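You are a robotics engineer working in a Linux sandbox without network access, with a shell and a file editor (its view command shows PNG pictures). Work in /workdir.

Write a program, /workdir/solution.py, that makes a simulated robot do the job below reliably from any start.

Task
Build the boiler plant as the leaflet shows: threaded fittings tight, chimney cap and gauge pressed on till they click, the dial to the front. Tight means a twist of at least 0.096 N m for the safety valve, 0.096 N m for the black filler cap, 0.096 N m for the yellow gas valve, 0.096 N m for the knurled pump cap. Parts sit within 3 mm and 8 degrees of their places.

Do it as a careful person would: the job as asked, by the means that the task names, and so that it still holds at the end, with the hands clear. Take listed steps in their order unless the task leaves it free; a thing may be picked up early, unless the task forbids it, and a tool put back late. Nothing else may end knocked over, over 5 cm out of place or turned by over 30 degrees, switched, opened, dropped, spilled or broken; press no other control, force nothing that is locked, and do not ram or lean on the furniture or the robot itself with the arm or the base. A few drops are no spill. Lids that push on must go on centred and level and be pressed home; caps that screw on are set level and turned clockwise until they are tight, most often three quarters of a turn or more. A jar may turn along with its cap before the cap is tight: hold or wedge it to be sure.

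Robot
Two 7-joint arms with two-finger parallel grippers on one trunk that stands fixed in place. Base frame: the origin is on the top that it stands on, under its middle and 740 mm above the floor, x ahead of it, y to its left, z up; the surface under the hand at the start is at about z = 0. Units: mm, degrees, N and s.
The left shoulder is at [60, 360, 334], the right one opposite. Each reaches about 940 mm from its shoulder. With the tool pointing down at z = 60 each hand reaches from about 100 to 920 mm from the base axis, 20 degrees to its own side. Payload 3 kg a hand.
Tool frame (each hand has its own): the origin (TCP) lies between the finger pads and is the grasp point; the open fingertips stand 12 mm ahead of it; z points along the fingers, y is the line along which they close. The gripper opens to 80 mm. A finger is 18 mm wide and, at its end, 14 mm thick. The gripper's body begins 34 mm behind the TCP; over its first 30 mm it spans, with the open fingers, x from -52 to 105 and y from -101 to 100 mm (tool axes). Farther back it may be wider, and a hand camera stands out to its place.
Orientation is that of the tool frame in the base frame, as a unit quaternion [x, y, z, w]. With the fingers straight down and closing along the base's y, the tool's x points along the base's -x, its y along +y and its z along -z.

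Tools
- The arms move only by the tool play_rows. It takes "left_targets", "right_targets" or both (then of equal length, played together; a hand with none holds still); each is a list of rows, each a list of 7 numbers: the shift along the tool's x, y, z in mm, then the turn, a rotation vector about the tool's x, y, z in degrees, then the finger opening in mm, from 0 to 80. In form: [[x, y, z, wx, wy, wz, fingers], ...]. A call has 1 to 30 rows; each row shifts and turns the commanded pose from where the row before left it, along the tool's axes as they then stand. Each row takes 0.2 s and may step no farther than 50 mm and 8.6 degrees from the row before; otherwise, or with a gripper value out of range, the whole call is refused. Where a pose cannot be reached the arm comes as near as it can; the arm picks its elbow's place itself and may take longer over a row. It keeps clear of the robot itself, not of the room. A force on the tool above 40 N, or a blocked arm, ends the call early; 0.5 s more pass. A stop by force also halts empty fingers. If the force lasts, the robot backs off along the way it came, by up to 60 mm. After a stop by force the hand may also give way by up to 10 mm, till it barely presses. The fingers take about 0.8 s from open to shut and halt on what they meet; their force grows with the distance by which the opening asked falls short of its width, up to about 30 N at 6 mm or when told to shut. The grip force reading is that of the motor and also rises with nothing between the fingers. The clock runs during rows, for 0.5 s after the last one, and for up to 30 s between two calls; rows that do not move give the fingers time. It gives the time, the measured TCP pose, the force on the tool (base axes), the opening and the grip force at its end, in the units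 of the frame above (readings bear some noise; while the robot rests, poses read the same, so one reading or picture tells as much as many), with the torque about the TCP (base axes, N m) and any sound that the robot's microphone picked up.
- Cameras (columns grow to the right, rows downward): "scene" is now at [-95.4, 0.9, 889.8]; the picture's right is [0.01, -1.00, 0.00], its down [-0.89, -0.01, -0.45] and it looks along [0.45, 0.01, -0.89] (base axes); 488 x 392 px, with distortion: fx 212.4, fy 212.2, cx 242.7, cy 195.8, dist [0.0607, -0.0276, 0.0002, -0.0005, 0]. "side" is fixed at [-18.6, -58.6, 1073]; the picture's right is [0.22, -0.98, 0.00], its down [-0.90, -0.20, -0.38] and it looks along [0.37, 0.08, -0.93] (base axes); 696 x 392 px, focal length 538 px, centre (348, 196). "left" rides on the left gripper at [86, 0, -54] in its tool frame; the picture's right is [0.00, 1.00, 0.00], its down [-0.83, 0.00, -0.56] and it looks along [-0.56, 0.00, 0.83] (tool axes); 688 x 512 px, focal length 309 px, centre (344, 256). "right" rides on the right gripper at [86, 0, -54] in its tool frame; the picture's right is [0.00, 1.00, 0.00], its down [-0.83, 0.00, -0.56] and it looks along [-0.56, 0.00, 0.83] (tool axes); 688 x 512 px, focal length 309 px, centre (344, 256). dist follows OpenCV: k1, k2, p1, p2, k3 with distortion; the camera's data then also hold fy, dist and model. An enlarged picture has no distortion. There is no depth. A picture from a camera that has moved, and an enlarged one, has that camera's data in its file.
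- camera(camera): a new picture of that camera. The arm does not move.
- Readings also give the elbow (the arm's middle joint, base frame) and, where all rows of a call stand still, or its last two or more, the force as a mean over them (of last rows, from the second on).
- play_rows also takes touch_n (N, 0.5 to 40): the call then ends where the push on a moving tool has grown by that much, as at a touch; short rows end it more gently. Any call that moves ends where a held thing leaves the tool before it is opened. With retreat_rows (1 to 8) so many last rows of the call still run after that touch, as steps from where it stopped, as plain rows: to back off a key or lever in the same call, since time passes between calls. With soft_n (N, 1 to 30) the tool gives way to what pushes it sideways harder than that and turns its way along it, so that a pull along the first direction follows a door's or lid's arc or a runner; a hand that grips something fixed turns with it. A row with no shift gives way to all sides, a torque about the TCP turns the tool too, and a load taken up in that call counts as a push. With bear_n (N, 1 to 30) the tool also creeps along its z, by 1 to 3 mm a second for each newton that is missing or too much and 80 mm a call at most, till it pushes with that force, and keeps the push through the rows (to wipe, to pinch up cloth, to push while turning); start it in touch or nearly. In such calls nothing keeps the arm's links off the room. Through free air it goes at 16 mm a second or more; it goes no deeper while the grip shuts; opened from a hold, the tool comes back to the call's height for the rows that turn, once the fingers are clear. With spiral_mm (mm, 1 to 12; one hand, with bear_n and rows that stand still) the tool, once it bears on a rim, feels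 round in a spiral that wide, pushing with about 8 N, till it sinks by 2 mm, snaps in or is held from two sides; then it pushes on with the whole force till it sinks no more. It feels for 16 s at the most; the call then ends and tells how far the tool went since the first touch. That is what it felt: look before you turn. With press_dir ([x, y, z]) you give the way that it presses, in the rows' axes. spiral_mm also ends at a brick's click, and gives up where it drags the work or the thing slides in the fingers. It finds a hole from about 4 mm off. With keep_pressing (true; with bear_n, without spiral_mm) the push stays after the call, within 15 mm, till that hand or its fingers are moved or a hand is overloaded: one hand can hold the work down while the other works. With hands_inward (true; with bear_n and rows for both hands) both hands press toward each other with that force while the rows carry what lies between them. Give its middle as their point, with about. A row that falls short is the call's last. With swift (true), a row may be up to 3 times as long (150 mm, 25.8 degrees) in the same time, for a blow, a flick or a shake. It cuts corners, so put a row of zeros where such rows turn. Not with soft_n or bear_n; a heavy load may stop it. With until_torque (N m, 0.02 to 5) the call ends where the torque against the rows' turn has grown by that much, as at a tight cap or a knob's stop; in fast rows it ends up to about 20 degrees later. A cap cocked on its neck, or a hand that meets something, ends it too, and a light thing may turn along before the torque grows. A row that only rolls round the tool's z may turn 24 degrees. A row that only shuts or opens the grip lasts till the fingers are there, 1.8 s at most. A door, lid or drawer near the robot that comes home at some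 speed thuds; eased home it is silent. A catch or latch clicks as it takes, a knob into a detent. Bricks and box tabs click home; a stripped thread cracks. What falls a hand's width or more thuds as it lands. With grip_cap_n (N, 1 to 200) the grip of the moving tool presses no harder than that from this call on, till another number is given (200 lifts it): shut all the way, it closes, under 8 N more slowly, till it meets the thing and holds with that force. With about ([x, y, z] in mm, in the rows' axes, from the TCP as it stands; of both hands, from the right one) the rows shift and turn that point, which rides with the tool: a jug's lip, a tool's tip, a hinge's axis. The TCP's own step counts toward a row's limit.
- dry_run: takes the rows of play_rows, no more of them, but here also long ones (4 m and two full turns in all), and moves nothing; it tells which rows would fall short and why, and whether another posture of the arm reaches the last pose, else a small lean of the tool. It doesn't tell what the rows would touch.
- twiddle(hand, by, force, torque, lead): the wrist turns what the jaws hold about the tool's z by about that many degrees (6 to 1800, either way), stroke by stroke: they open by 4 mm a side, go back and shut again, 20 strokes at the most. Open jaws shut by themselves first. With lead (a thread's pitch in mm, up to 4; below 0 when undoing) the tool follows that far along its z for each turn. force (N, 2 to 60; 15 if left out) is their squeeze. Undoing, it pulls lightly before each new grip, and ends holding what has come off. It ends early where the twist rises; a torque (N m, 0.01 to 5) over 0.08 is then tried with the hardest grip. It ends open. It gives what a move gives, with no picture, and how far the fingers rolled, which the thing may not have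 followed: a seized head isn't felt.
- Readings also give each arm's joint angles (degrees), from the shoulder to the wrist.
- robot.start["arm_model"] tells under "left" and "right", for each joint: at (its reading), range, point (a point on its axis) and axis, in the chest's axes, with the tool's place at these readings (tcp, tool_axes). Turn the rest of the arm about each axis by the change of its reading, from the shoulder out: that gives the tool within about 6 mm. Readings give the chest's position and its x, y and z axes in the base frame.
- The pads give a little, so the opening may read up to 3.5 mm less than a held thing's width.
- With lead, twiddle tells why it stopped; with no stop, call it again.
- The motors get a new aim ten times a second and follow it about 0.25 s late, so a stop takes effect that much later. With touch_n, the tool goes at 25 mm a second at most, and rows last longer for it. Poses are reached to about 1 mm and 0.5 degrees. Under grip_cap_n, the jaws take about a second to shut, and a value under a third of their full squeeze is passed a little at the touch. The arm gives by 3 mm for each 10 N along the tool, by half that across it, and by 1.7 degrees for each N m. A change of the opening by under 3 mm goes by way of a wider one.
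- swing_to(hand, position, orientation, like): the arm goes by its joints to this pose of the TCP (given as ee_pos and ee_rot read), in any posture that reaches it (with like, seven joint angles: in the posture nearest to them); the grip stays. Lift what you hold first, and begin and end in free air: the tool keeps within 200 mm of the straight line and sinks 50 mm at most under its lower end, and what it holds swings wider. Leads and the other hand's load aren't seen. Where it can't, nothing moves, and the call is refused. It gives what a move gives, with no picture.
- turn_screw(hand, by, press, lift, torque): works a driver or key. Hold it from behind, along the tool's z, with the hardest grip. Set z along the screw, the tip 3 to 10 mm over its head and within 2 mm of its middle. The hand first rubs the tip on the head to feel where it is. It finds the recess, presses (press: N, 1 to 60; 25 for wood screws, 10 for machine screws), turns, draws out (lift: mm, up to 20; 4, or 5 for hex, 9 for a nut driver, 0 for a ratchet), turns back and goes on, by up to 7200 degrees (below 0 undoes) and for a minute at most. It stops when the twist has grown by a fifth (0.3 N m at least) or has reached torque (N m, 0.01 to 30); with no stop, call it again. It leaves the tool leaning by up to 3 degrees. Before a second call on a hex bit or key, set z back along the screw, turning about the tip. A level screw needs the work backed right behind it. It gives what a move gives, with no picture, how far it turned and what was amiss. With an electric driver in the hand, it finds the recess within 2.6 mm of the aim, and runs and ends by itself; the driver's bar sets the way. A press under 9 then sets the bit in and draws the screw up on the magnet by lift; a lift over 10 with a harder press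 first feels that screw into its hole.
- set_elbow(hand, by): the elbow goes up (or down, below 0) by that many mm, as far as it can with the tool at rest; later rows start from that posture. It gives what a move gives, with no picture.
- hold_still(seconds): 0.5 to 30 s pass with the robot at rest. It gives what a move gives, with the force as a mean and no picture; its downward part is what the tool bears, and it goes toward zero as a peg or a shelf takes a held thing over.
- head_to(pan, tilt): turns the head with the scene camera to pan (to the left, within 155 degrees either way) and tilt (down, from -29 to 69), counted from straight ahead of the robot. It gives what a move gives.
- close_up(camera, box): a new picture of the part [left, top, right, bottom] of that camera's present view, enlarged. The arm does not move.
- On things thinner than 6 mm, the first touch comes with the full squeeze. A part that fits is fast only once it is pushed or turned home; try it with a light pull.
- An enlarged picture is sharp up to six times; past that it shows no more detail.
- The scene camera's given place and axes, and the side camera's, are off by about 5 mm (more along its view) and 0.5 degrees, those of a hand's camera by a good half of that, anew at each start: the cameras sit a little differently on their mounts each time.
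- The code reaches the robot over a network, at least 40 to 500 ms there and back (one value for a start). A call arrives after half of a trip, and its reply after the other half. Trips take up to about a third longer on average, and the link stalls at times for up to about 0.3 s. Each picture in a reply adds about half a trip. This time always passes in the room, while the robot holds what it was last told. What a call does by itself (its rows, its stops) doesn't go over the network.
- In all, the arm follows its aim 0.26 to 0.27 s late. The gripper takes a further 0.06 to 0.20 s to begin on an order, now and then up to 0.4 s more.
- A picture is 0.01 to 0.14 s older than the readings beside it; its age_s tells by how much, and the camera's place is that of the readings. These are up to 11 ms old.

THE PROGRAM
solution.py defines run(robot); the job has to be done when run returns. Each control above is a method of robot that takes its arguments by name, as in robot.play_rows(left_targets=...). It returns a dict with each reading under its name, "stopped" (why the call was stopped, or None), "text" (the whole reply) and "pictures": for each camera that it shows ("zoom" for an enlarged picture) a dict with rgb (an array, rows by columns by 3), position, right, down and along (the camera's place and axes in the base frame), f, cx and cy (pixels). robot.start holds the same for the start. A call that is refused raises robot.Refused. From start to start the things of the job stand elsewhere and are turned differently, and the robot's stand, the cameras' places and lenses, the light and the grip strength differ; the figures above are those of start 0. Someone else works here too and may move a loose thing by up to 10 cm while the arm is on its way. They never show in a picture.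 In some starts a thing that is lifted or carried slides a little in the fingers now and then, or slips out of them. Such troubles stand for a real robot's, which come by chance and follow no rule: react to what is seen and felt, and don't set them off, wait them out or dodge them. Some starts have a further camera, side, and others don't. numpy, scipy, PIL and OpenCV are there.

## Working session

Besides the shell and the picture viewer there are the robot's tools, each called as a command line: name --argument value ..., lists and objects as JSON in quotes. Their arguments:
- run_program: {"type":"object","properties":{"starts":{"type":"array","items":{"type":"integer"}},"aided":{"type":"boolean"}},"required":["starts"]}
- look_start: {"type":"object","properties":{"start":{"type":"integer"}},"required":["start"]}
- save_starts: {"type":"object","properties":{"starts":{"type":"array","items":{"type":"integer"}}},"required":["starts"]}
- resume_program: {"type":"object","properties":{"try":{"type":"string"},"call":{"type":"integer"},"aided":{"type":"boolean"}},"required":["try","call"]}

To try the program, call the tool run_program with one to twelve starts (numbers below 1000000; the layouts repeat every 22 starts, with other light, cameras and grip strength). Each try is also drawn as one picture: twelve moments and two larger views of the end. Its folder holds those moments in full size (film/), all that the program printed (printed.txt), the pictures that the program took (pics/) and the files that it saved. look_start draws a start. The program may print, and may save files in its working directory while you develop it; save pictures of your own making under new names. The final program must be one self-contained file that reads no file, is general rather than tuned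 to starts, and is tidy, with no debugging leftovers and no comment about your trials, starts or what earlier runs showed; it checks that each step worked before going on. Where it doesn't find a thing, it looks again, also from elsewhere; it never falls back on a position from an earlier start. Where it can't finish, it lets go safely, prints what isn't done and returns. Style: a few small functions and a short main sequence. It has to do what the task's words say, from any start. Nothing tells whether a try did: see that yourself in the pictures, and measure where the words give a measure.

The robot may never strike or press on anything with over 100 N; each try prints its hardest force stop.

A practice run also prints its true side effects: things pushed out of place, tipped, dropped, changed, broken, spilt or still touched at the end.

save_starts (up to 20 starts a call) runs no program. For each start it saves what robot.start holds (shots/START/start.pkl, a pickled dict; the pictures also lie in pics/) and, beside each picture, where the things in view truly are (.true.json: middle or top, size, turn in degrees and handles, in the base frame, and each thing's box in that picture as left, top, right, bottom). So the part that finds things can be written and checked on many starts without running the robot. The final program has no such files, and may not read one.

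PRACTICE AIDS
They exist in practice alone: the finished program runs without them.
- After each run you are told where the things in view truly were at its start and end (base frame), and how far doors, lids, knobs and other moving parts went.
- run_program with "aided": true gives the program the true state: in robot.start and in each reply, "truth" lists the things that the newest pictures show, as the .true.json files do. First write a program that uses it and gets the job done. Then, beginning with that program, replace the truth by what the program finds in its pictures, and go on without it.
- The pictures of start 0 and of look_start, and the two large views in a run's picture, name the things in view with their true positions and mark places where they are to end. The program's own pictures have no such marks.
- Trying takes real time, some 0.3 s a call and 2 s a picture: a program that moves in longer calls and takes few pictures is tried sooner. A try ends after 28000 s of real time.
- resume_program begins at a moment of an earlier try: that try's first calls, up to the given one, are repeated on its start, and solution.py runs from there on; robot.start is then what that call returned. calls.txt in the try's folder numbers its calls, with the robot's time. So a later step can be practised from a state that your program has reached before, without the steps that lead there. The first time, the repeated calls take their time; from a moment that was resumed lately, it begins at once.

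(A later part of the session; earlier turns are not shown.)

```bash
cd /workdir; cat src/00_head.py src/10_shapes.py src/20_kit.py
```

```text
"""Builds the boiler plant of the leaflet with two arms and their hand cameras."""
import itertools
from functools import cached_property, lru_cache

import cv2
import numpy as np
from scipy.linalg import block_diag
from scipy.spatial.transform import Rotation

cv2.setNumThreads(1)


# ---------------------------------------------------------------- poses (4 x 4 matrices, mm, degrees)

UP = np.array([0.0, 0.0, 1.0])


def unit(v):
    return v / (np.linalg.norm(v, axis=-1, keepdims=True) + 1e-12)


def frame(at=(0, 0, 0), rot=np.eye(3)):
    """The pose, or stack of poses, with this origin and rotation."""
    at, rot = np.asarray(at, float), np.asarray(rot, float)
    T = np.zeros(np.broadcast_shapes(at.shape[:-1], rot.shape[:-2]) + (4, 4))
    T[..., :3, :3], T[..., :3, 3], T[..., 3, 3] = rot, at, 1
    return T


def shift(x=0.0, y=0.0, z=0.0):
    return frame((x, y, z))


def spin(vector):
    """The pose, or stack of poses, turned by a rotation vector."""
    return frame(rot=Rotation.from_rotvec(np.array(vector, float), degrees=True).as_matrix())


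def turn(axis, angle):
    return spin(np.multiply.outer(np.asarray(angle, float), np.eye(3)["xyz".index(axis)]))


def inv(T):
    back = np.swapaxes(T[..., :3, :3], -1, -2)
    return frame(-(back @ T[..., :3, 3:])[..., 0], back)


def carry(T, points):
    """Points given in the frame (or stack of frames) T, in the frame that T is given in."""
    return np.asarray(points) @ np.swapaxes(T[..., :3, :3], -1, -2) + T[..., None, :3, 3]


def rotvec(T):
    return Rotation.from_matrix(T[..., :3, :3]).as_rotvec(degrees=True)


def angle(u, v):
    return np.degrees(np.arccos(np.clip((unit(u) * unit(v)).sum(-1), -1, 1)))


def nudge(T, step, about):
    """T shifted by step[:3] and turned by the rotation vector step[3:] about a point."""
    step = np.asarray(step, float)
    return frame(about + step[..., :3]) @ spin(step[..., 3:]) @ frame(-np.asarray(about)) @ T


def blend(A, B, share):
    """The poses these shares of the way from A to B."""
    share = np.asarray(share, float)[..., None]
    turned = A[..., :3, :3] @ spin(share * rotvec(inv(A) @ B))[..., :3, :3]
    return frame(A[..., :3, 3] + share * (B - A)[..., :3, 3], turned)


def apart(A, B):
    """The distance and the angle between two poses."""
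    return np.linalg.norm((A - B)[..., :3, 3], axis=-1), np.linalg.norm(rotvec(inv(A) @ B), axis=-1)


def repeated(counts):
    """Each index as often as its count says, and the number of each repeat."""
    index = np.repeat(np.arange(len(counts)), counts)
    return index, np.arange(len(index)) - (np.cumsum(counts) - counts)[index]


# ---------------------------------------------------------------- shapes

MATERIALS = "green enamel wood brass copper lagging black steel red blue yellow white paper".split()
GREEN, ENAMEL, WOOD, BRASS, COPPER, LAGGING, BLACK, STEEL, RED, BLUE, YELLOW, WHITE, PAPER = range(len(MATERIALS))
HERE = np.eye(4)


def lathe(material, profile, pose=HERE, sides=24):
    """A turned body; the profile lists radius, height, radius, height ... from the bottom up, outside first."""
    r, z = np.reshape(profile, (-1, 2, 1)).astype(float).transpose(1, 0, 2)
    a = (np.arange(sides) + 0.5) * 2 * np.pi / sides
    r = r * (1 / np.cos(np.pi / sides) if sides <= 6 else 1 + 3.3 / sides ** 2)
    return material, carry(pose, np.stack([r * np.cos(a), r * np.sin(a), z + 0 * a], -1))


def rod(material, radius, low, high, pose=HERE, sides=24, bevel=0.0):
    return lathe(material, [0, low, radius - bevel, low, radius, low + bevel, radius, high - bevel,
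                            radius - bevel, high, 0, high] if bevel else
                 [0, low, radius, low, radius, high, 0, high], pose, sides)


def socket(material, radius, low, high, hole, pose=HERE):
    return lathe(material, [0, low, radius, low, radius, high, hole + 1.2, high, hole, high - 1.2,
                            hole, high - 9, 0, high - 9], pose)


def fence(material, half_x, half_y, profile, pose=HERE):
    """A profile of outward offsets and heights, swept round a rectangle."""
    out, z = np.reshape(profile, (-1, 2, 1)).astype(float).transpose(1, 0, 2)
    sx, sy = np.array([[1, -1, -1, 1], [1, 1, -1, -1]])
    return material, carry(pose, np.stack([sx * (half_x + out), sy * (half_y + out), z + 0 * sx], -1))


def block(material, half_x, half_y, low, high, pose=HERE):
    inward = -min(half_x, half_y)
    return fence(material, half_x, half_y, [inward, low, 0, low, 0, high, inward, high], pose)


def sweep(material, radius, poses):
    """A round tube through poses whose z runs along it."""
    return material, np.concatenate([lathe(material, [radius, 0], T, 12)[1] for T in poses])


def hidden(points, eye, quads):
    """Which points lie behind one of the quads, seen from eye."""
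    q, p = (quads - eye).astype("f4"), (points - eye).astype("f4")
    normal = unit(np.cross(q[:, 2] - q[:, 0], q[:, 3] - q[:, 1]))
    level = (normal * q[:, 0]).sum(1)
    q, normal, level = q[level < 0], normal[level < 0], level[level < 0]
    covered = (p - 0.8 * unit(p)) @ normal.T < level - 0.05
    for k in range(4):
        covered &= p @ np.cross(q[:, k], q[:, k - 1] - q[:, k]).T >= 0
    return covered.any(1)


def spread(count):
    """Directions spread evenly over the sphere."""
    z = 1 - (2 * np.arange(count) + 1) / count
    a = np.arange(count) * np.pi * (3 - 5 ** 0.5)
    return np.column_stack([np.sqrt(1 - z * z) * np.cos(a), np.sqrt(1 - z * z) * np.sin(a), z])


SIGHTS = spread(80)


class Shape:
    """A rigid body made of quad grids: its faces, points along its edges and points on its skin."""

    def __init__(self, *pieces):
        quads, materials, edges = [], [], []
        for material, v in pieces:
            w = np.roll(v, -1, 1)
            q = np.stack([v[:-1], w[:-1], w[1:], v[1:]], 2)
            n = unit(np.cross(q[:, :, 2] - q[:, :, 0], q[:, :, 3] - q[:, :, 1]))
            quads.append(q.reshape(-1, 4, 3))
            materials.append(np.full(len(quads[-1]), material))
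            for edge in ([v[1:-1], w[1:-1], n[:-1], n[1:]], [v[:-1], v[1:], np.roll(n, 1, 1), n]):
                edges.append(np.stack(edge, 2).reshape(-1, 4, 3))
        self.quads, self.materials, self.edges = map(np.concatenate, (quads, materials, edges))
        self.corners = np.unique(self.quads.reshape(-1, 3).round(2), axis=0)
        self.middle = (self.corners.min(0) + self.corners.max(0)) / 2
        self.radius = np.linalg.norm(self.corners - self.middle, axis=1).max()

    def on_quads(self, index, u, v):
        a, b, c, d = self.quads[index].transpose(1, 0, 2)
        u, v = u[:, None], v[:, None]
        return (a + (b - a) * u) * (1 - v) + (d + (c - d) * u) * v

    def skin(self, spacing):
        """Points all over the faces, at most this far apart."""
        sides = np.linalg.norm(self.quads - np.roll(self.quads, -1, 1), axis=2)
        nu, nv = np.ceil(np.maximum(sides[:, :2], sides[:, 2:]).T / spacing + 1e-6).astype(int)
        index, k = repeated((nu + 1) * (nv + 1))
        points = self.on_quads(index, k % (nu + 1)[index] / nu[index], k // (nu + 1)[index] / nv[index])
        cell = np.round(points / (0.6 * spacing)) @ [1e8, 1e4, 1]
        return points[np.unique(cell, return_index=True)[1]].astype("f4")

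    def underside(self, spacing):
        """The part of the skin that lies open toward the shape's z, the way that a hand comes down."""
        points = self.skin(spacing)
        eyes = 900 * np.array([(2, 0, 1), (-2, 0, 1), (0, 2, 1), (0, -2, 1)])
        return points[~np.all([hidden(points, eye, self.quads) for eye in eyes], axis=0)]

    @cached_property
    def cloud(self):
        return self.skin(1.0 if self.radius < 100 else 1.9)

    @cached_property
    def dabs(self):
        """Coloured points on the skin, their materials, and the area that each shows toward each of SIGHTS."""
        normal = np.cross(self.quads[:, 2] - self.quads[:, 0], self.quads[:, 3] - self.quads[:, 1]) / 2
        area = np.cumsum(np.linalg.norm(normal, axis=1) * (self.materials != GREEN))
        k = np.arange(260 if self.radius < 150 else 900) + 0.5
        index = np.searchsorted(area, k / len(k) * area[-1])
        points = self.on_quads(index, k * 0.7549 % 1, k * 0.5698 % 1)
        shown = np.maximum(SIGHTS @ unit(normal[index]).T, 0) * area[-1] / len(k)
        for row, sight in zip(shown, SIGHTS):
            row[row > 0] *= ~hidden(points[row > 0], self.middle + 2000 * sight, self.quads)
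        keep = shown.any(0)
        return points[keep].astype("f4"), self.materials[index[keep]], shown[:, keep].astype("f4")

    @cached_property
    def area(self):
        return self.dabs[2].sum(1).mean()

    @cached_property
    def shares(self):
        """How much each material stands out, beside the one that stands out most; steel mirrors and counts less."""
        shares = np.bincount(self.dabs[1], self.dabs[2].sum(0), len(MATERIALS))
        shares[STEEL] /= 4
        return shares / shares.max()

    @cached_property
    def heart(self):
        """The middle of the material that stands out most."""
        return self.dabs[0][self.dabs[1] == self.shares.argmax()].mean(0)

    @cached_property
    def edge_points(self):
        """Points along the edges, the edges' directions, and the normals of the faces on either side."""
        a, b, n1, n2 = self.edges.transpose(1, 0, 2)
        length = np.linalg.norm(b - a, axis=1)
        count = np.ceil(length / (1 + self.radius / 30)).astype(int) * (length > 0.1) * (angle(n1, n2) > 1)
        index, k = repeated(count)
        return a[index] + (b - a)[index] * ((k + 0.5) / count[index])[:, None], (b - a)[index], n1[index], n2[index]

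    def outline(self, eye):
        """Points on the creases and contours that face eye, the directions across them, and which are contours."""
        points, along, n1, n2 = self.edge_points
        ray = unit(points - eye)
        front1, front2 = (n1 * ray).sum(1) < 0, (n2 * ray).sum(1) < 0
        crease, contour = angle(n1, n2) > 33, front1 != front2
        across = unit(np.cross(np.where(crease[:, None], along, np.cross(ray, n1 + n2)), ray))
        keep = contour | crease & front1
        return points[keep], across[keep], contour[keep]


# ---------------------------------------------------------------- the kit

class Thing:
    """Something on the table. Its pose is None until it has been found."""

    def __init__(self, name, *pieces, turns=1):
        self.name, self.shape, self.pose = name, Shape(*pieces), None
        self.twins = turn("z", np.arange(turns) * 360 / turns)

    @property
    def middle(self):
        return carry(self.pose, [self.shape.middle])[0]


class Part(Thing):
    """A part of the plant.

    grips: where the pads can hold it, as (x, y, heading of the closing line, width, lowest z, highest z, half breadth).
    seat: the parts that it stands on, each with the point there that its origin comes to.
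    heading: its turn on the bedplate. depth: how far it goes in or over. finish: "screw" or "click".
    """

    def __init__(self, name, *pieces, grips, seat, depth, heading=0, finish=None, holder=None, turns=24):
        super().__init__(name, *pieces, turns=turns)
        self.grips, self.seat, self.depth, self.heading, self.finish = grips, seat, depth, heading, finish
        self.holder, self.built = holder, False

    @property
    def place(self):
        at = np.mean([carry(host.pose, [point])[0] for host, point in self.seat], axis=0)
        return frame(at, PLATE.pose[:3, :3]) @ turn("z", self.heading)


def round_grip(radius, low, high):
    return [(0, 0, 90, 2 * radius, low, high, 0)]


def stud(material, radius, high):
    return lathe(material, [0, 0, radius - 1, 0, radius, 1, radius, high, 0, high], sides=16)


def nut(across, low, high, pose=HERE):
    return rod(BRASS, across / 2, low, high, pose, 6, 0.8)


def saddle(name, x):
    return Part(name, block(BLACK, 9.85, 29.75, 0, 34), lathe(STEEL, [3, 34, 3, 44.3, 1.5, 46, 0, 46], sides=16),
                grips=[(0, 0, 0, 20, 4, 33, 12), (0, 0, 90, 60, 4, 33, 8)], seat=[(PLATE, (x, 45, 8))], depth=6, turns=2)


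def pipe(name, colour, half, seat, heading, holder):
    pieces = [rod(colour, 5.95, 9.7 - half, half - 9.7, shift(z=36) @ turn("y", 90))]
    for side in (HERE, turn("z", 180)):
        leg = side @ shift(half)
        bend = [leg @ shift(-8.9, 0, 27.1) @ turn("y", -a) @ shift(8.9) for a in (0, 22.5, 45, 67.5, 90)]
        pieces += [lathe(BRASS, [0, 0, 1.75, 0, 2.85, 1, 2.85, 8], leg, 16), nut(11.4, 7.65, 16, leg),
                   sweep(COPPER, 2.46, [leg @ shift(z=15)] + bend + [bend[-1] @ shift(z=2)])]
    grips = [(0, 0, 90, 12, 35, 37, 9), (0, 0, 0, 2 * half + 11.4, 8.5, 15.5, 2.5), (half, 0, 0, 11.4, 8.5, 15.5, 2.5)]
    return Part(name, *pieces, grips=grips, seat=seat, depth=8, heading=heading, holder=holder, turns=2)


def boiler_pieces():
    along = shift(z=28.4) @ turn("y", 90)
    pieces = [rod(LAGGING, 28.45, -81.7, 81.7, along, 36), socket(COPPER, 6.3, 0.8, 13.6, 3.5, shift(-19, -39.1)),
              rod(COPPER, 3.5, 15, 35, shift(-19, 0, 7.7) @ turn("x", 90), 12)]
    pieces += [lathe(BRASS, [28.4, x - 2.5, 28.75, x - 2.5, 28.75, x + 2.5, 28.4, x + 2.5], along, 36)
               for x in (-79.1, -46, 28, 79.1)]
    for end in (HERE, turn("z", 180)):
        pieces += [lathe(COPPER, [28, 81.7, 28, 88, 26, 90, 0, 90], end @ along, 36),
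                   block(BRASS, 8, 19.85, 0, 4, end @ shift(88.2)), block(BRASS, 4.2, 14, 4, 11.4, end @ shift(88.2)),
                   lathe(BRASS, [3.35, 0, 9.5, 0, 9.5, 4.2, 3.35, 4.2, 3.35, 0], end @ shift(102))]
    for x, r in ((-68, 9), (9, 10)):
        pieces += [lathe(BRASS, [14, 52, 14, 58.9, r, 58.9], shift(x)),
                   lathe(COPPER, [r, 58.9, r, 70.1, r - 2.3, 72.4, 0, 72.4], shift(x))]
    return pieces + [socket(COPPER, 7.8, 55, 65.7, hole, shift(x)) for x, hole in ((-28, 4.3), (45, 4.3), (76, 3.85))]


RIM = [3.67, 8, 3.67, 13.7, 1.4, 13.7, 0, 12.3, 0, 8]
POCKETS = [(-102, 45, 10.45, 30.45), (102, 45, 10.45, 30.45), (0, 45, 66.45, 17.45), (-90, -54.1, 25.45, 25.45),
           (25, -58, 52.45, 12.45)]
RINGS = [(-125, 85, 4.2), (-125, 25, 4.2), (-55, 85, 3.8), (-55, 25, 4.2), (-55, -35, 3.9), (31, -92, 5.2),
         (35, 91.5, 3.2), (35, 38.5, 3.2), (115, 87, 3.2), (115, 23, 3.2), (115, -33, 3.2), (115, -77, 3.2)]
PAGE = shift(0, -75, 5.5) @ turn("x", 60) @ shift(y=150)

PLATE = Thing("bedplate", block(ENAMEL, 139.4, 89.3, 0, 7.6), block(BRASS, 35, 6, 7.9, 8.1, shift(65, -14)),
              *[fence(STEEL, a, b, RIM, shift(x, y)) for x, y, a, b in POCKETS],
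              lathe(STEEL, np.add(RIM, [22.4, 0] * 5), shift(113.2, -58), 48))
BOARD = Thing("plain board", block(WOOD, 164.6, 119.55, 0, 10))
RACK = Thing("board with holders", block(WOOD, 164.6, 119.55, 0, 10),
             *[lathe(WOOD, [r + 5.7, 10, r + 5.7, 18.2, r, 18.2, r, 10], shift(x, y), 16) for x, y, r in RINGS])
LEAFLET = Thing("leaflet", fence(PAPER, 211, 150, [0, -1, 0, 0, -150, 0], PAGE), block(GREEN, 211, 150, -4, -1, PAGE),
                block(GREEN, 211, 78, 0, 4))

LEFT_SADDLE, RIGHT_SADDLE = saddle("left saddle", -102), saddle("right saddle", 102)
BURNER = Part("burner", fence(BRASS, 65.5, 16.8, [-16.8, 0, 0, 0, 0, 19.7, -4, 19.7]),
              block(WHITE, 61.1, 13.2, 19.7, 19.9), socket(BRASS, 6.3, 7, 47.6, 3.5, shift(-56, -46.1)),
              rod(BRASS, 3.9, 16, 41, shift(-56, 0, 11.8) @ turn("x", 90), 12),
              grips=[(-4, 0, 90, 34, 2, 19, 9)], seat=[(PLATE, (0, 45, 8))], depth=6, turns=1)
BOILER = Part("boiler", *boiler_pieces(), grips=[(0, 0, 90, 57, 28.5, 29.5, 9)],
              seat=[(LEFT_SADDLE, (0, 0, 34)), (RIGHT_SADDLE, (0, 0, 34))], depth=12, turns=1)
FILLER = Part("filler cap", stud(STEEL, 3.9, 6.9),
              lathe(BLACK, [0, 6.9, 8.6, 6.9, 9.65, 7.9, 9.65, 18.8, 8.35, 20.2, 0, 20.2]),
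              grips=round_grip(9.65, 8, 18.8), seat=[(BOILER, (45, 0, 58.8))], depth=7, finish="screw",
              holder=shift(-125, 25, 11.3))
SAFETY = Part("safety valve", stud(BRASS, 4, 6.7), nut(16, 6.7, 17.2), rod(STEEL, 1.25, 37, 43, sides=12),
              lathe(BRASS, [6, 17.2, 6, 33.2, 6.9, 33.2, 6.9, 37.1, 0, 37.1]),
              grips=round_grip(6.9, 27, 37), seat=[(BOILER, (-28, 0, 59))], depth=7, finish="screw",
              holder=shift(-125, 85, 11.5))
DIAL = shift(z=41.2) @ turn("x", 90)
GAUGE = Part("gauge", stud(BRASS, 3.5, 8), nut(14.4, 8, 16.3), lathe(BRASS, [4, 16.3, 4, 25.5], sides=16),
             lathe(BRASS, [0, -7, 15, -7, 16.4, -5.6, 16.4, 4, 16.9, 4, 16.9, 6.4, 15, 6.4], DIAL, 32),
             lathe(WHITE, [15, 6.4, 0, 6.4], DIAL, 32),
             grips=[(0, 0, 90, 13.4, 32, 52, 8), (0, 0, 0, 33.4, 39, 43.5, 6)], seat=[(BOILER, (76, 0, 57.7))],
             depth=8, finish="click", holder=shift(-55, 85, 10.2), turns=1)
CHIMNEY = Part("chimney", lathe(BLACK, [9.3, 0, 11.9, 0, 11.9, 52.1, 10.5, 52.1, 10.5, 59, 9.5, 60, 8.5, 60, 9.3, 0]),
               grips=round_grip(11.9, 26, 52), seat=[(BOILER, (-68, 0, 58.9))], depth=13.5)
DOME = Part("dome", lathe(BRASS, [0, 14, 10.4, 14, 10.4, 0, 15, 0] + [
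    v for a in np.radians(range(0, 91, 15)) for v in (15 * np.cos(a), 18.3 + 11.8 * np.sin(a))]),
    grips=round_grip(15, 1, 19), seat=[(BOILER, (9, 0, 58.9))], depth=13.5)
CHIMNEY_CAP = Part("chimney cap", lathe(COPPER, [11, 0, 13.4, 0, 13.4, 9.25, 15.3, 12.2, 15.3, 13.2, 12, 14.15,
                                                 11, 14.15, 11, 0]),
                   grips=round_grip(15.3, 9, 14), seat=[(CHIMNEY, (0, 0, 52.1))], depth=8, finish="click")
WATER = Part("water tank", lathe(BLUE, [0, 0, 22, 0, 22, 35, 20, 37.6, 6, 40], sides=36),
             socket(BRASS, 6.3, 39, 47.6, 3.5), grips=round_grip(22, 12, 35), seat=[(PLATE, (113.2, -58, 8))], depth=6)
PUMP = Part("pump", block(COPPER, 51.8, 11.8, 0, 19), socket(COPPER, 7.2, 19, 28.7, 4, shift(-8)),
            socket(COPPER, 8.4, 19, 41.5, 5.35, shift(21)),
            *[socket(COPPER, 6.3, 19, 47.6, 3.45, shift(x)) for x in (-44, 44)],
            grips=[(0, 0, 90, 24, 2, 18.5, 9), (31.45, 0, 0, 37.7, 30, 41, 0), (-44, 0, 0, 12.6, 30, 47, 0)],
            seat=[(PLATE, (25, -58, 8))], depth=6, turns=1)
GAS = Part("gas tank", block(RED, 24.8, 24.8, 0, 6), lathe(RED, [23, 6, 23, 43.3, 20, 48.5, 7, 53], sides=36),
           socket(BRASS, 7.85, 51, 60.5, 4.3), socket(BRASS, 6.3, 29.7, 47.6, 3.5, shift(34)),
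           rod(BRASS, 3.1, 22, 29, shift(z=33.2) @ turn("y", 90), 12),
           grips=[(0, 0, a, 46, 18, 43, 0) for a in range(45, 136, 15)], seat=[(PLATE, (-90, -54.1, 8))],
           depth=6, turns=1)
WING = Part("wing valve", stud(STEEL, 3.55, 7.4), rod(STEEL, 6.1, 7.4, 19, bevel=1.05), grips=round_grip(6.1, 8.5, 18),
            seat=[(PUMP, (-8, 0, 21.3))], depth=7.5, holder=shift(-55, -35, 10.8))
PUMP_CAP = Part("pump cap", lathe(BRASS, [0, 22, 7.6, 22, 7.6, 0, 11.4, 0, 11.4, 12.3, 11.7, 12.3, 11.7, 23.5,
                                          10.5, 25.2, 0, 25.2]),
                grips=round_grip(11.7, 8, 23.5), seat=[(PUMP, (-8, 0, 19))], depth=21.5, finish="screw")
GAS_VALVE = Part("gas valve", stud(BRASS, 4, 6.6), nut(13, 6.6, 14.1), lathe(STEEL, [3.4, 14.1, 3.4, 21.1], sides=16),
                 lathe(YELLOW, [0, 21.1, 10.6, 21.1, 11.7, 22.1, 11.7, 29.4, 10.35, 30.7, 0, 30.7]),
                 grips=round_grip(11.7, 22, 29.4), seat=[(GAS, (0, 0, 53.9))], depth=7, finish="screw",
                 holder=shift(-55, 25, 11.6))
RAM = Part("pump ram", stud(STEEL, 5, 30.2), lathe(BLACK, [5, 30.2, 8, 33.2, 8, 43.3, 6.5, 46.3, 0, 46.3]),
           grips=round_grip(8, 33.2, 43.3), seat=[(PUMP, (21, 0, 19))], depth=22.5, holder=shift(31, -92, 10))
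GAS_PIPE = pipe("yellow pipe", YELLOW, 26.5, [(GAS, (34, 0, 40)), (BURNER, (-56, -46.1, 40))], 90,
                shift(35, 65, 10.6) @ turn("z", 90))
FEED_PIPE = pipe("white pipe", WHITE, 32, [(PUMP, (-44, 0, 40)), (BOILER, (-19, -39.1, 6))], 90,
                 shift(115, 55, 10.6) @ turn("z", 90))
WATER_PIPE = pipe("blue pipe", BLUE, 22, [(PUMP, (44, 0, 40)), (WATER, (0, 0, 40))], 0,
                  shift(115, -55, 10.6) @ turn("z", 90))

FURNITURE = [BOARD, RACK, LEAFLET, PLATE]
PARTS = [LEFT_SADDLE, RIGHT_SADDLE, BURNER, BOILER, FILLER, SAFETY, CHIMNEY, DOME, GAUGE, CHIMNEY_CAP, WATER, PUMP,
         GAS, WING, PUMP_CAP, GAS_VALVE, RAM, GAS_PIPE, FEED_PIPE, WATER_PIPE]


def standing():
    """The things whose places on the table are known."""
    return [thing for thing in FURNITURE + PARTS if thing.pose is not None]
```

```bash
cd /workdir; cat src/25_room.py src/40_arm.py src/45_view.py
```

```text
# ---------------------------------------------------------------- room to move

LENS = shift(86, 0, -54) @ turn("y", -34) @ turn("z", 90)
PALM = Shape(block(WHITE, 18, 96, -44, -34), block(WHITE, 20, 102, -101, -40), block(BLACK, 12, 17, -77, -41, shift(-41)))
WRIST = Shape(block(BLACK, 14, 22, -12.5, 12.5, shift(91, 0, -63) @ turn("y", -33)), rod(WHITE, 46, -160, -101),
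              block(BLACK, 34, 15, -97, -76, shift(54)), block(WHITE, 32, 45, -146, -104, shift(y=-45)))
FINGER = Shape(block(BLACK, 9, 7.35, -6, 12, shift(y=7.35)), block(WHITE, 10, 6.5, -14, -4, shift(y=14.5)),
               block(WHITE, 10.5, 7.25, -34, -14, shift(y=19.25)))
BODY_POINTS = np.concatenate([PALM.underside(6), WRIST.underside(10)])
FINGER_POINTS = FINGER.underside(3.5)
POSTS = np.array([(60, 360, 80), (60, -360, 80), (10, 290, 70), (10, -290, 70), (0, 0, 62)])
POST_BALLS = np.array([(x, y, z, r) for x, y, r in POSTS for z in range(15, 100 if x == 10 else 400, 50)])
MARGINS = np.array([0, 1, 2, 3, 5, 8, 13, 20])
CORNER, EXTENT = np.array([-250, -900]), np.array([1150, 1800])


def finger_poses(opening):
    return turn("z", [0, 180]) @ shift(y=opening / 2)


def finger_points(opening):
    return carry(finger_poses(opening), FINGER_POINTS).reshape(-1, 3)


def hand_points(opening):
    return np.concatenate([BODY_POINTS, finger_points(opening)])


def post_room(points):
    """How far the nearest of these points stays from the robot's own posts."""
    return np.min([np.hypot(points[..., 0] - x, points[..., 1] - y).min(-1) - r for x, y, r in POSTS], axis=0)


@lru_cache(60)
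def height_patch(shape, pose):
    """A body from above: its first cell, and for each margin its height (in quarter mm) within that margin."""
    points = carry(np.reshape(pose, (4, 4)), shape.cloud)
    cells = np.clip(np.round(points[:, :2] - CORNER).astype(int), 25, EXTENT - 26)
    first = cells.min(0) - 22
    layers = [np.zeros(cells.max(0) - first + 23, np.int16)]
    np.maximum.at(layers[0], tuple((cells - first).T), (4 * points[:, 2]).astype(np.int16))
    layers[0] = cv2.morphologyEx(layers[0], cv2.MORPH_CLOSE, np.ones((3, 3), np.uint8))
    for r in np.diff(MARGINS):
        layers.append(cv2.dilate(layers[-1], cv2.getStructuringElement(cv2.MORPH_ELLIPSE, (2 * r + 1, 2 * r + 1))))
    return first, np.stack(layers, -1)


class Relief:
    """The table from above, with the things found on it and a least height for what is not known yet."""

    def __init__(self, without=(), more=(), floor=0):
        self.heights = np.full((*EXTENT, len(MARGINS)), 4 * floor, np.int16)
        for thing, pose in [(t, t.pose) for t in standing() if t not in without] + list(more):
            (x, y), patch = height_patch(thing.shape, tuple(pose.ravel().round(3)))
            part = self.heights[x:x + len(patch), y:y + patch.shape[1]]
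            np.maximum(part, patch, out=part)
        self.heights = self.heights.reshape(-1, len(MARGINS))

    def cells(self, points):
        x, y = (np.clip(points[..., k] + (0.5 - CORNER[k]), 0, EXTENT[k] - 1).astype(np.int32) for k in (0, 1))
        return x * EXTENT[1] + y

    def depth(self, points, margin=-1):
        """How far each point lies under the tops within a margin of it."""
        return self.heights[self.cells(points), margin] / 4 - points[..., 2]

    def room(self, poses, points):
        """For each pose, how near (up to the widest margin) the nearest of the points that it carries comes."""
        room, points = np.full(len(poses), float(MARGINS[-1])), points.astype("f4")
        for first in range(0, len(poses), 100):
            moved = carry(poses[first:first + 100].astype("f4"), points)
            which, k = np.nonzero(self.depth(moved) > -MARGINS[-1])
            near = moved[which, k]
            above = near[:, 2:] - self.heights[self.cells(near)] / np.float32(4)
            np.minimum.at(room, first + which, np.minimum(above, MARGINS).max(1))
        return room


# ---------------------------------------------------------------- the arms

ARMS, READINGS = [], {}
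TOOL_DOWN = turn("y", 180)


class Trouble(Exception):
    """A step did not work out."""


def paced(path, step=45):
    """Poses along a path, a row apart, eased at both ends."""
    far, turned = apart(path[:-1], path[1:])
    way = np.r_[0, np.cumsum(np.maximum(far / step, turned / 8) + 1e-6)]
    count = np.arange(int(way[-1]) + 3) + 0.5
    pace = np.minimum(np.minimum(count, count[::-1]), 2)
    at = np.interp(np.cumsum(pace) / pace.sum() * way[-1], way, np.arange(len(path)))
    k = np.minimum(at.astype(int), len(path) - 2)
    return blend(path[k], path[k + 1], at - k)


def ball_gap(balls, others):
    """The least gap between each set of balls (x, y, z, radius) and some others."""
    between = np.linalg.norm(balls[..., None, :3] - others[:, :3], axis=-1) - balls[..., None, 3] - others[:, 3]
    return between.min((-1, -2))


class Arm:
    """One arm with its gripper and camera, and the part that it holds (with that part's pose in the hand)."""

    def __init__(self, robot, side):
        model, chest = robot.start["arm_model"][side], np.array(robot.start["chest position"])
        self.robot, self.side, self.opening, self.load, self.hold = robot, side, 80.0, None, None
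        self.sign = 1 if side == "left" else -1
        self.zero, (self.low, self.high) = np.array(model["at"]), np.transpose(model["range"])
        self.joints, self.axes = model["point"] + chest, unit(np.array(model["axis"]))
        self.tool, self.mount = frame(model["tcp"] + chest, np.transpose(model["tool_axes"])), HERE

    def reads(self, name):
        return np.array(READINGS[f"{self.side}_{name}"], float)

    @property
    def pose(self):
        return frame(self.reads("ee_pos"), Rotation.from_quat(self.reads("ee_rot")).as_matrix())

    @property
    def other(self):
        return ARMS[ARMS[0] is self]

    def links(self, angles):
        """How each link has moved from the model's posture at these joint angles."""
        turned = spin(((angles - self.zero)[..., None] * self.axes).reshape(-1, 3)).reshape(-1, 7, 4, 4)
        links = frame(self.joints) @ turned @ frame(-self.joints)
        for k in range(1, 7):
            links[:, k] = links[:, k - 1] @ links[:, k]
        return links

    def solve(self, poses):
        """Joint angles for each pose, and their strain: 0 is easy, from 10 on the pose is out of reach."""
        toward = poses[:, :3, 3] - 207 * poses[:, :3, 2] - self.joints[0]
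        bearing = np.degrees(np.arctan2(toward[:, 1], toward[:, 0]))
        upright = poses[:, :2, 1] * [-1, 1] - poses[:, 1::-1, 0]
        roll = (self.sign * (np.degrees(np.arctan2(*upright.T)) - bearing) + 225) % 360 - 225
        easy = np.column_stack([-self.sign * bearing, np.tile([5, 0, 120, 0, 60], (len(poses), 1)), roll.clip(-200, 110)])
        angles = easy.copy()
        for left in range(14, -1, -1):
            links = self.links(angles)
            tool = links[:, 6] @ self.tool
            miss = np.c_[(poses - tool)[:, :3, 3] / 7, rotvec(poses @ inv(tool))]
            axes, points = ((links[..., :3, :3] @ v[..., None])[..., 0] for v in (self.axes, self.joints))
            lever = np.radians(np.cross(axes, tool[:, None, :3, 3] - points - links[..., :3, 3])) / 7
            rates = np.concatenate([lever, axes], 2)
            ease = (easy - angles) * [0.1, 0, 0.3, 0, 0.1, 0, 0] * (left > 4)
            pull = np.linalg.solve(rates.transpose(0, 2, 1) @ rates + 0.003 * np.eye(6),
                                   miss[..., None] - rates.transpose(0, 2, 1) @ ease[..., None])
            step = (rates @ pull)[..., 0] + ease
            angles = (angles + step / np.maximum(abs(step).max(1, keepdims=True) / 25, 1)).clip(self.low + 3, self.high - 3)
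        spare = np.minimum(angles - self.low, self.high - angles)
        spare[:, 3] = np.minimum(spare[:, 3], angles[:, 3] - 30)
        strain = (np.maximum(1 - spare / 20, 0) ** 2).sum(1) * 8 + (angles[:, [2, 4]] ** 2).sum(1) / 8000
        return angles, strain + 100 * (np.linalg.norm(miss, axis=1) > 0.3)

    def balls(self, angles):
        """Balls (x, y, z, radius) that fill out the arm: upper arm, forearm, wrist, then the hand."""
        links = self.links(angles)
        joints = (links[..., :3, :3] @ self.joints[..., None])[..., 0] + links[..., :3, 3]
        chain = np.array([[2, 2, 0, 0], [0, 4, 0, 0], [0, 0, 4, 0], [0, 0, 3, 1], [0, 0, 2, 2], [0, 0, 1, 3], [0, 0, 0, 4]])
        hand = carry(links[:, 6] @ self.tool, [(0, 0, -205), (0, 0, -135), (0, -62, -90), (0, 62, -70), (0, 0, -70),
                                               (88, 0, -66), (0, -35, -12), (0, 35, -12)])
        centres = np.concatenate([chain / 4 @ joints[:, [1, 2, 3, 4]], hand], 1)
        radii = [75, 75, 75, 70, 70, 70, 70, 62, 52, 62, 52, 52, 32, 34, 34]
        return np.concatenate([centres, np.broadcast_to(np.c_[radii], (len(links), len(radii), 1))], 2)

    @property
    def body(self):
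        return self.balls(self.reads("joint angles"))[0]

    @property
    def solids(self):
        return [(PALM, self.pose)] + [(FINGER, pose) for pose in self.pose @ finger_poses(self.reads("opening"))]

    def strain(self, poses, relief):
        """Joint angles and strain for each pose, counting how near the arm comes to things and to the robot."""
        angles, strain = self.solve(poses)
        balls = self.balls(angles)[:, 2:8]
        around = balls[..., None, :3] + balls[..., None, 3:] * spread(14)
        posts = np.minimum(post_room(carry(poses, hand_points(60)[::12])), post_room(around[:, -1]) + 15)
        return angles, strain + np.maximum(40 - posts, 0) / 3 + np.maximum(relief.depth(around).max((1, 2)) + 20, 0) / 2

    def play(self, rows, **options):
        """Plays rows of any number; tells why they stopped, if they did."""
        for first in range(0, len(rows), 30):
            READINGS.update(self.robot.play_rows(**{f"{self.side}_targets": rows[first:first + 30]}, **options))
            note("play", self.side, len(rows), options, READINGS["stopped"], self.pose[:3, 3], self.reads("wrist_force"))  # dev
            if READINGS["stopped"]:
                return READINGS["stopped"]

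    def follow(self, poses, **options):
        steps = inv(np.concatenate([[self.pose], poses[:-1]])) @ poses
        return self.play(np.c_[steps[:, :3, 3], rotvec(steps), np.full(len(steps), self.opening)].tolist(), **options)

    def go(self, goal, step=45, **options):
        """Moves straight to a pose."""
        return self.follow(paced(np.array([self.pose, goal]), step), **options)

    def grip(self, opening, **options):
        self.opening = float(opening)
        self.play([[0.0] * 6 + [self.opening]], **options)
        return self.reads("opening")

    def route(self, goal, relief):
        """The way up, across and down to a pose, over whatever stands between, and the joint angles on it."""
        share, now = np.linspace(0, 1, 50), self.reads("joint angles")
        angles = now + share[:, None] * (self.solve(goal[None])[0] - now)
        path = self.links(angles)[:, 6] @ self.tool
        path = path @ blend(inv(path[0]) @ self.pose, inv(path[-1]) @ goal, share)
        points = hand_points(self.opening)
        if self.load:
            points = np.concatenate([points, carry(self.hold, self.load.shape.cloud[::10])])
        height = path[:, 2, 3] + np.maximum(relief.depth(carry(path, points)).max(1) + 16, 0)
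        path[:, 2, 3] = np.minimum(np.maximum.accumulate(height), np.maximum.accumulate(height[::-1])[::-1])
        legs = [np.array([self.pose, path[0]]), path, np.array([path[-1], goal])]
        return np.concatenate([paced(leg) for leg in legs if leg is path or apart(*leg)[0] > 0.5]), angles

    def travel(self, goal, relief, shoo=True):
        """Moves to a pose by a free way, sending the other arm aside if it is in that way."""
        path, angles = self.route(goal, relief)
        if shoo and ball_gap(self.balls(angles[2::3]), self.other.body).min() < 30:
            self.other.park(relief)
        stopped = self.follow(path)
        note("travel", self.side, *apart(self.pose, goal), angles[-1], self.reads("joint angles"))  # dev
        if not stopped and not np.less(apart(self.pose, goal), (1.5, 0.7)).all():
            stopped = self.follow(self.route(goal, relief)[0]) if apart(self.pose, goal)[0] > 10 else self.go(goal)
        if stopped or not np.less(apart(self.pose, goal), (5, 2.5)).all():
            raise Trouble(f"the {self.side} arm did not get where it should")

    def park(self, relief):
        self.travel(shift(370, 580 * self.sign, 360) @ turn("z", 35 * self.sign) @ TOOL_DOWN, relief, shoo=False)


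# ---------------------------------------------------------------- views

class View:
    """A picture of a hand's camera: the whole, or enlarged round a point."""

    def __init__(self, arm, point=None, radius=None):
        self.arm, self.hand, self.offset = arm, arm.pose, np.zeros(3)
        self.robot_parts = [part for each in ARMS for part in each.solids] + [(WRIST, arm.other.pose)]
        self.arm_balls = np.concatenate([arm.body[:5], arm.other.body[:10], POST_BALLS])
        if radius is None:
            picture = arm.robot.camera(camera=arm.side)["pictures"][arm.side]
        else:
            seen = carry(inv(arm.pose @ LENS @ arm.mount), [point])[0]
            half = np.clip(309 * radius * np.linalg.norm(seen) / seen[2] ** 2, 43, 256) * np.array([344 / 256, 1])
            centre = np.clip(309 * seen[:2] / seen[2] + [344, 256], half, [688, 512] - half)
            box = np.r_[centre - half, centre + half].round().astype(int).tolist()
            picture = arm.robot.close_up(camera=arm.side, box=box)["pictures"]["zoom"]
        self.rgb, self.f, self.centre = picture["rgb"], picture["f"], np.array([picture["cx"], picture["cy"]]) - 0.5
        self.given = frame(picture["position"], np.column_stack([picture[k] for k in ("right", "down", "along")]))
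        keep_view(self)  # dev

    @property
    def pose(self):
        return frame(self.offset) @ self.given @ self.arm.mount

    @property
    def eye(self):
        return self.pose[:3, 3]

    def project(self, points):
        pose = self.pose.astype(points.dtype)
        seen = (points - pose[:3, 3]) @ pose[:3, :3]
        return seen[..., :2] * (self.f / np.maximum(seen[..., 2:], 1)) + self.centre.astype(points.dtype)


def viewpoints(point, distances, slopes):
    """Tool poses from which the camera sees a point, and the directions from that point to the camera."""
    heading, slope, distance = np.array(list(itertools.product(range(0, 360, 15), slopes, distances)), float).T
    sight = (turn("z", heading) @ turn("y", slope))[:, :3, 0] * -1
    turned = turn("z", heading) @ turn("y", np.clip(slope - 64, -30, 8)) @ TOOL_DOWN
    return frame(point + sight * distance[:, None] - (turned @ LENS)[:, :3, 3]) @ turned, sight


def go_and_see(arms, point, relief, distances, slopes, dislike, shoo=True):
    """Brings one of the arms to where its camera has the best free sight of a point."""
    poses, sights = viewpoints(point, distances, slopes)
    choices = []
    for arm in arms:
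        angles, strain = arm.strain(poses, relief)
        cost = strain + dislike(sights, (poses @ LENS)[:, :3, 3]) + abs(angles - arm.reads("joint angles")).max(1) / 150
        cost += np.maximum(relief.depth(carry(poses, hand_points(arm.opening)[::3])).max(1) + 18, 0) * 10
        choices += [(cost[k], arm.side, k, arm, angles[k]) for k in np.nonzero((strain < 8) & (cost < 40))[0]]
    tries = 0
    for _, _, k, arm, angles in sorted(choices):
        way = np.linspace(arm.reads("joint angles"), angles, 12)[1:]
        if tries < 3 and (shoo or ball_gap(arm.balls(way), arm.other.body).min() > 25):
            try:
                arm.travel(poses[k], relief, shoo)
                return arm
            except Trouble:
                tries += 1
    return None


def unlike(earlier):
    """A dislike for sights near earlier ones."""
    return lambda sights, eyes: sum(6 * np.exp(-(angle(sights, e) / 40) ** 2) for e in earlier)


def survey(points, floor, distances, slopes, count):
    """Whole pictures of each point from several sides, taken from above a least height."""
    views, relief = [], Relief(floor=floor)
    for point in points:
        sights = []
        for _ in range(count):
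            arm = go_and_see([ARMS[int(point[1] < 0)]], point, relief, distances, slopes, unlike(sights))
            if arm:
                views.append(View(arm))
                sights.append(views[-1].eye - point)
    return views
```

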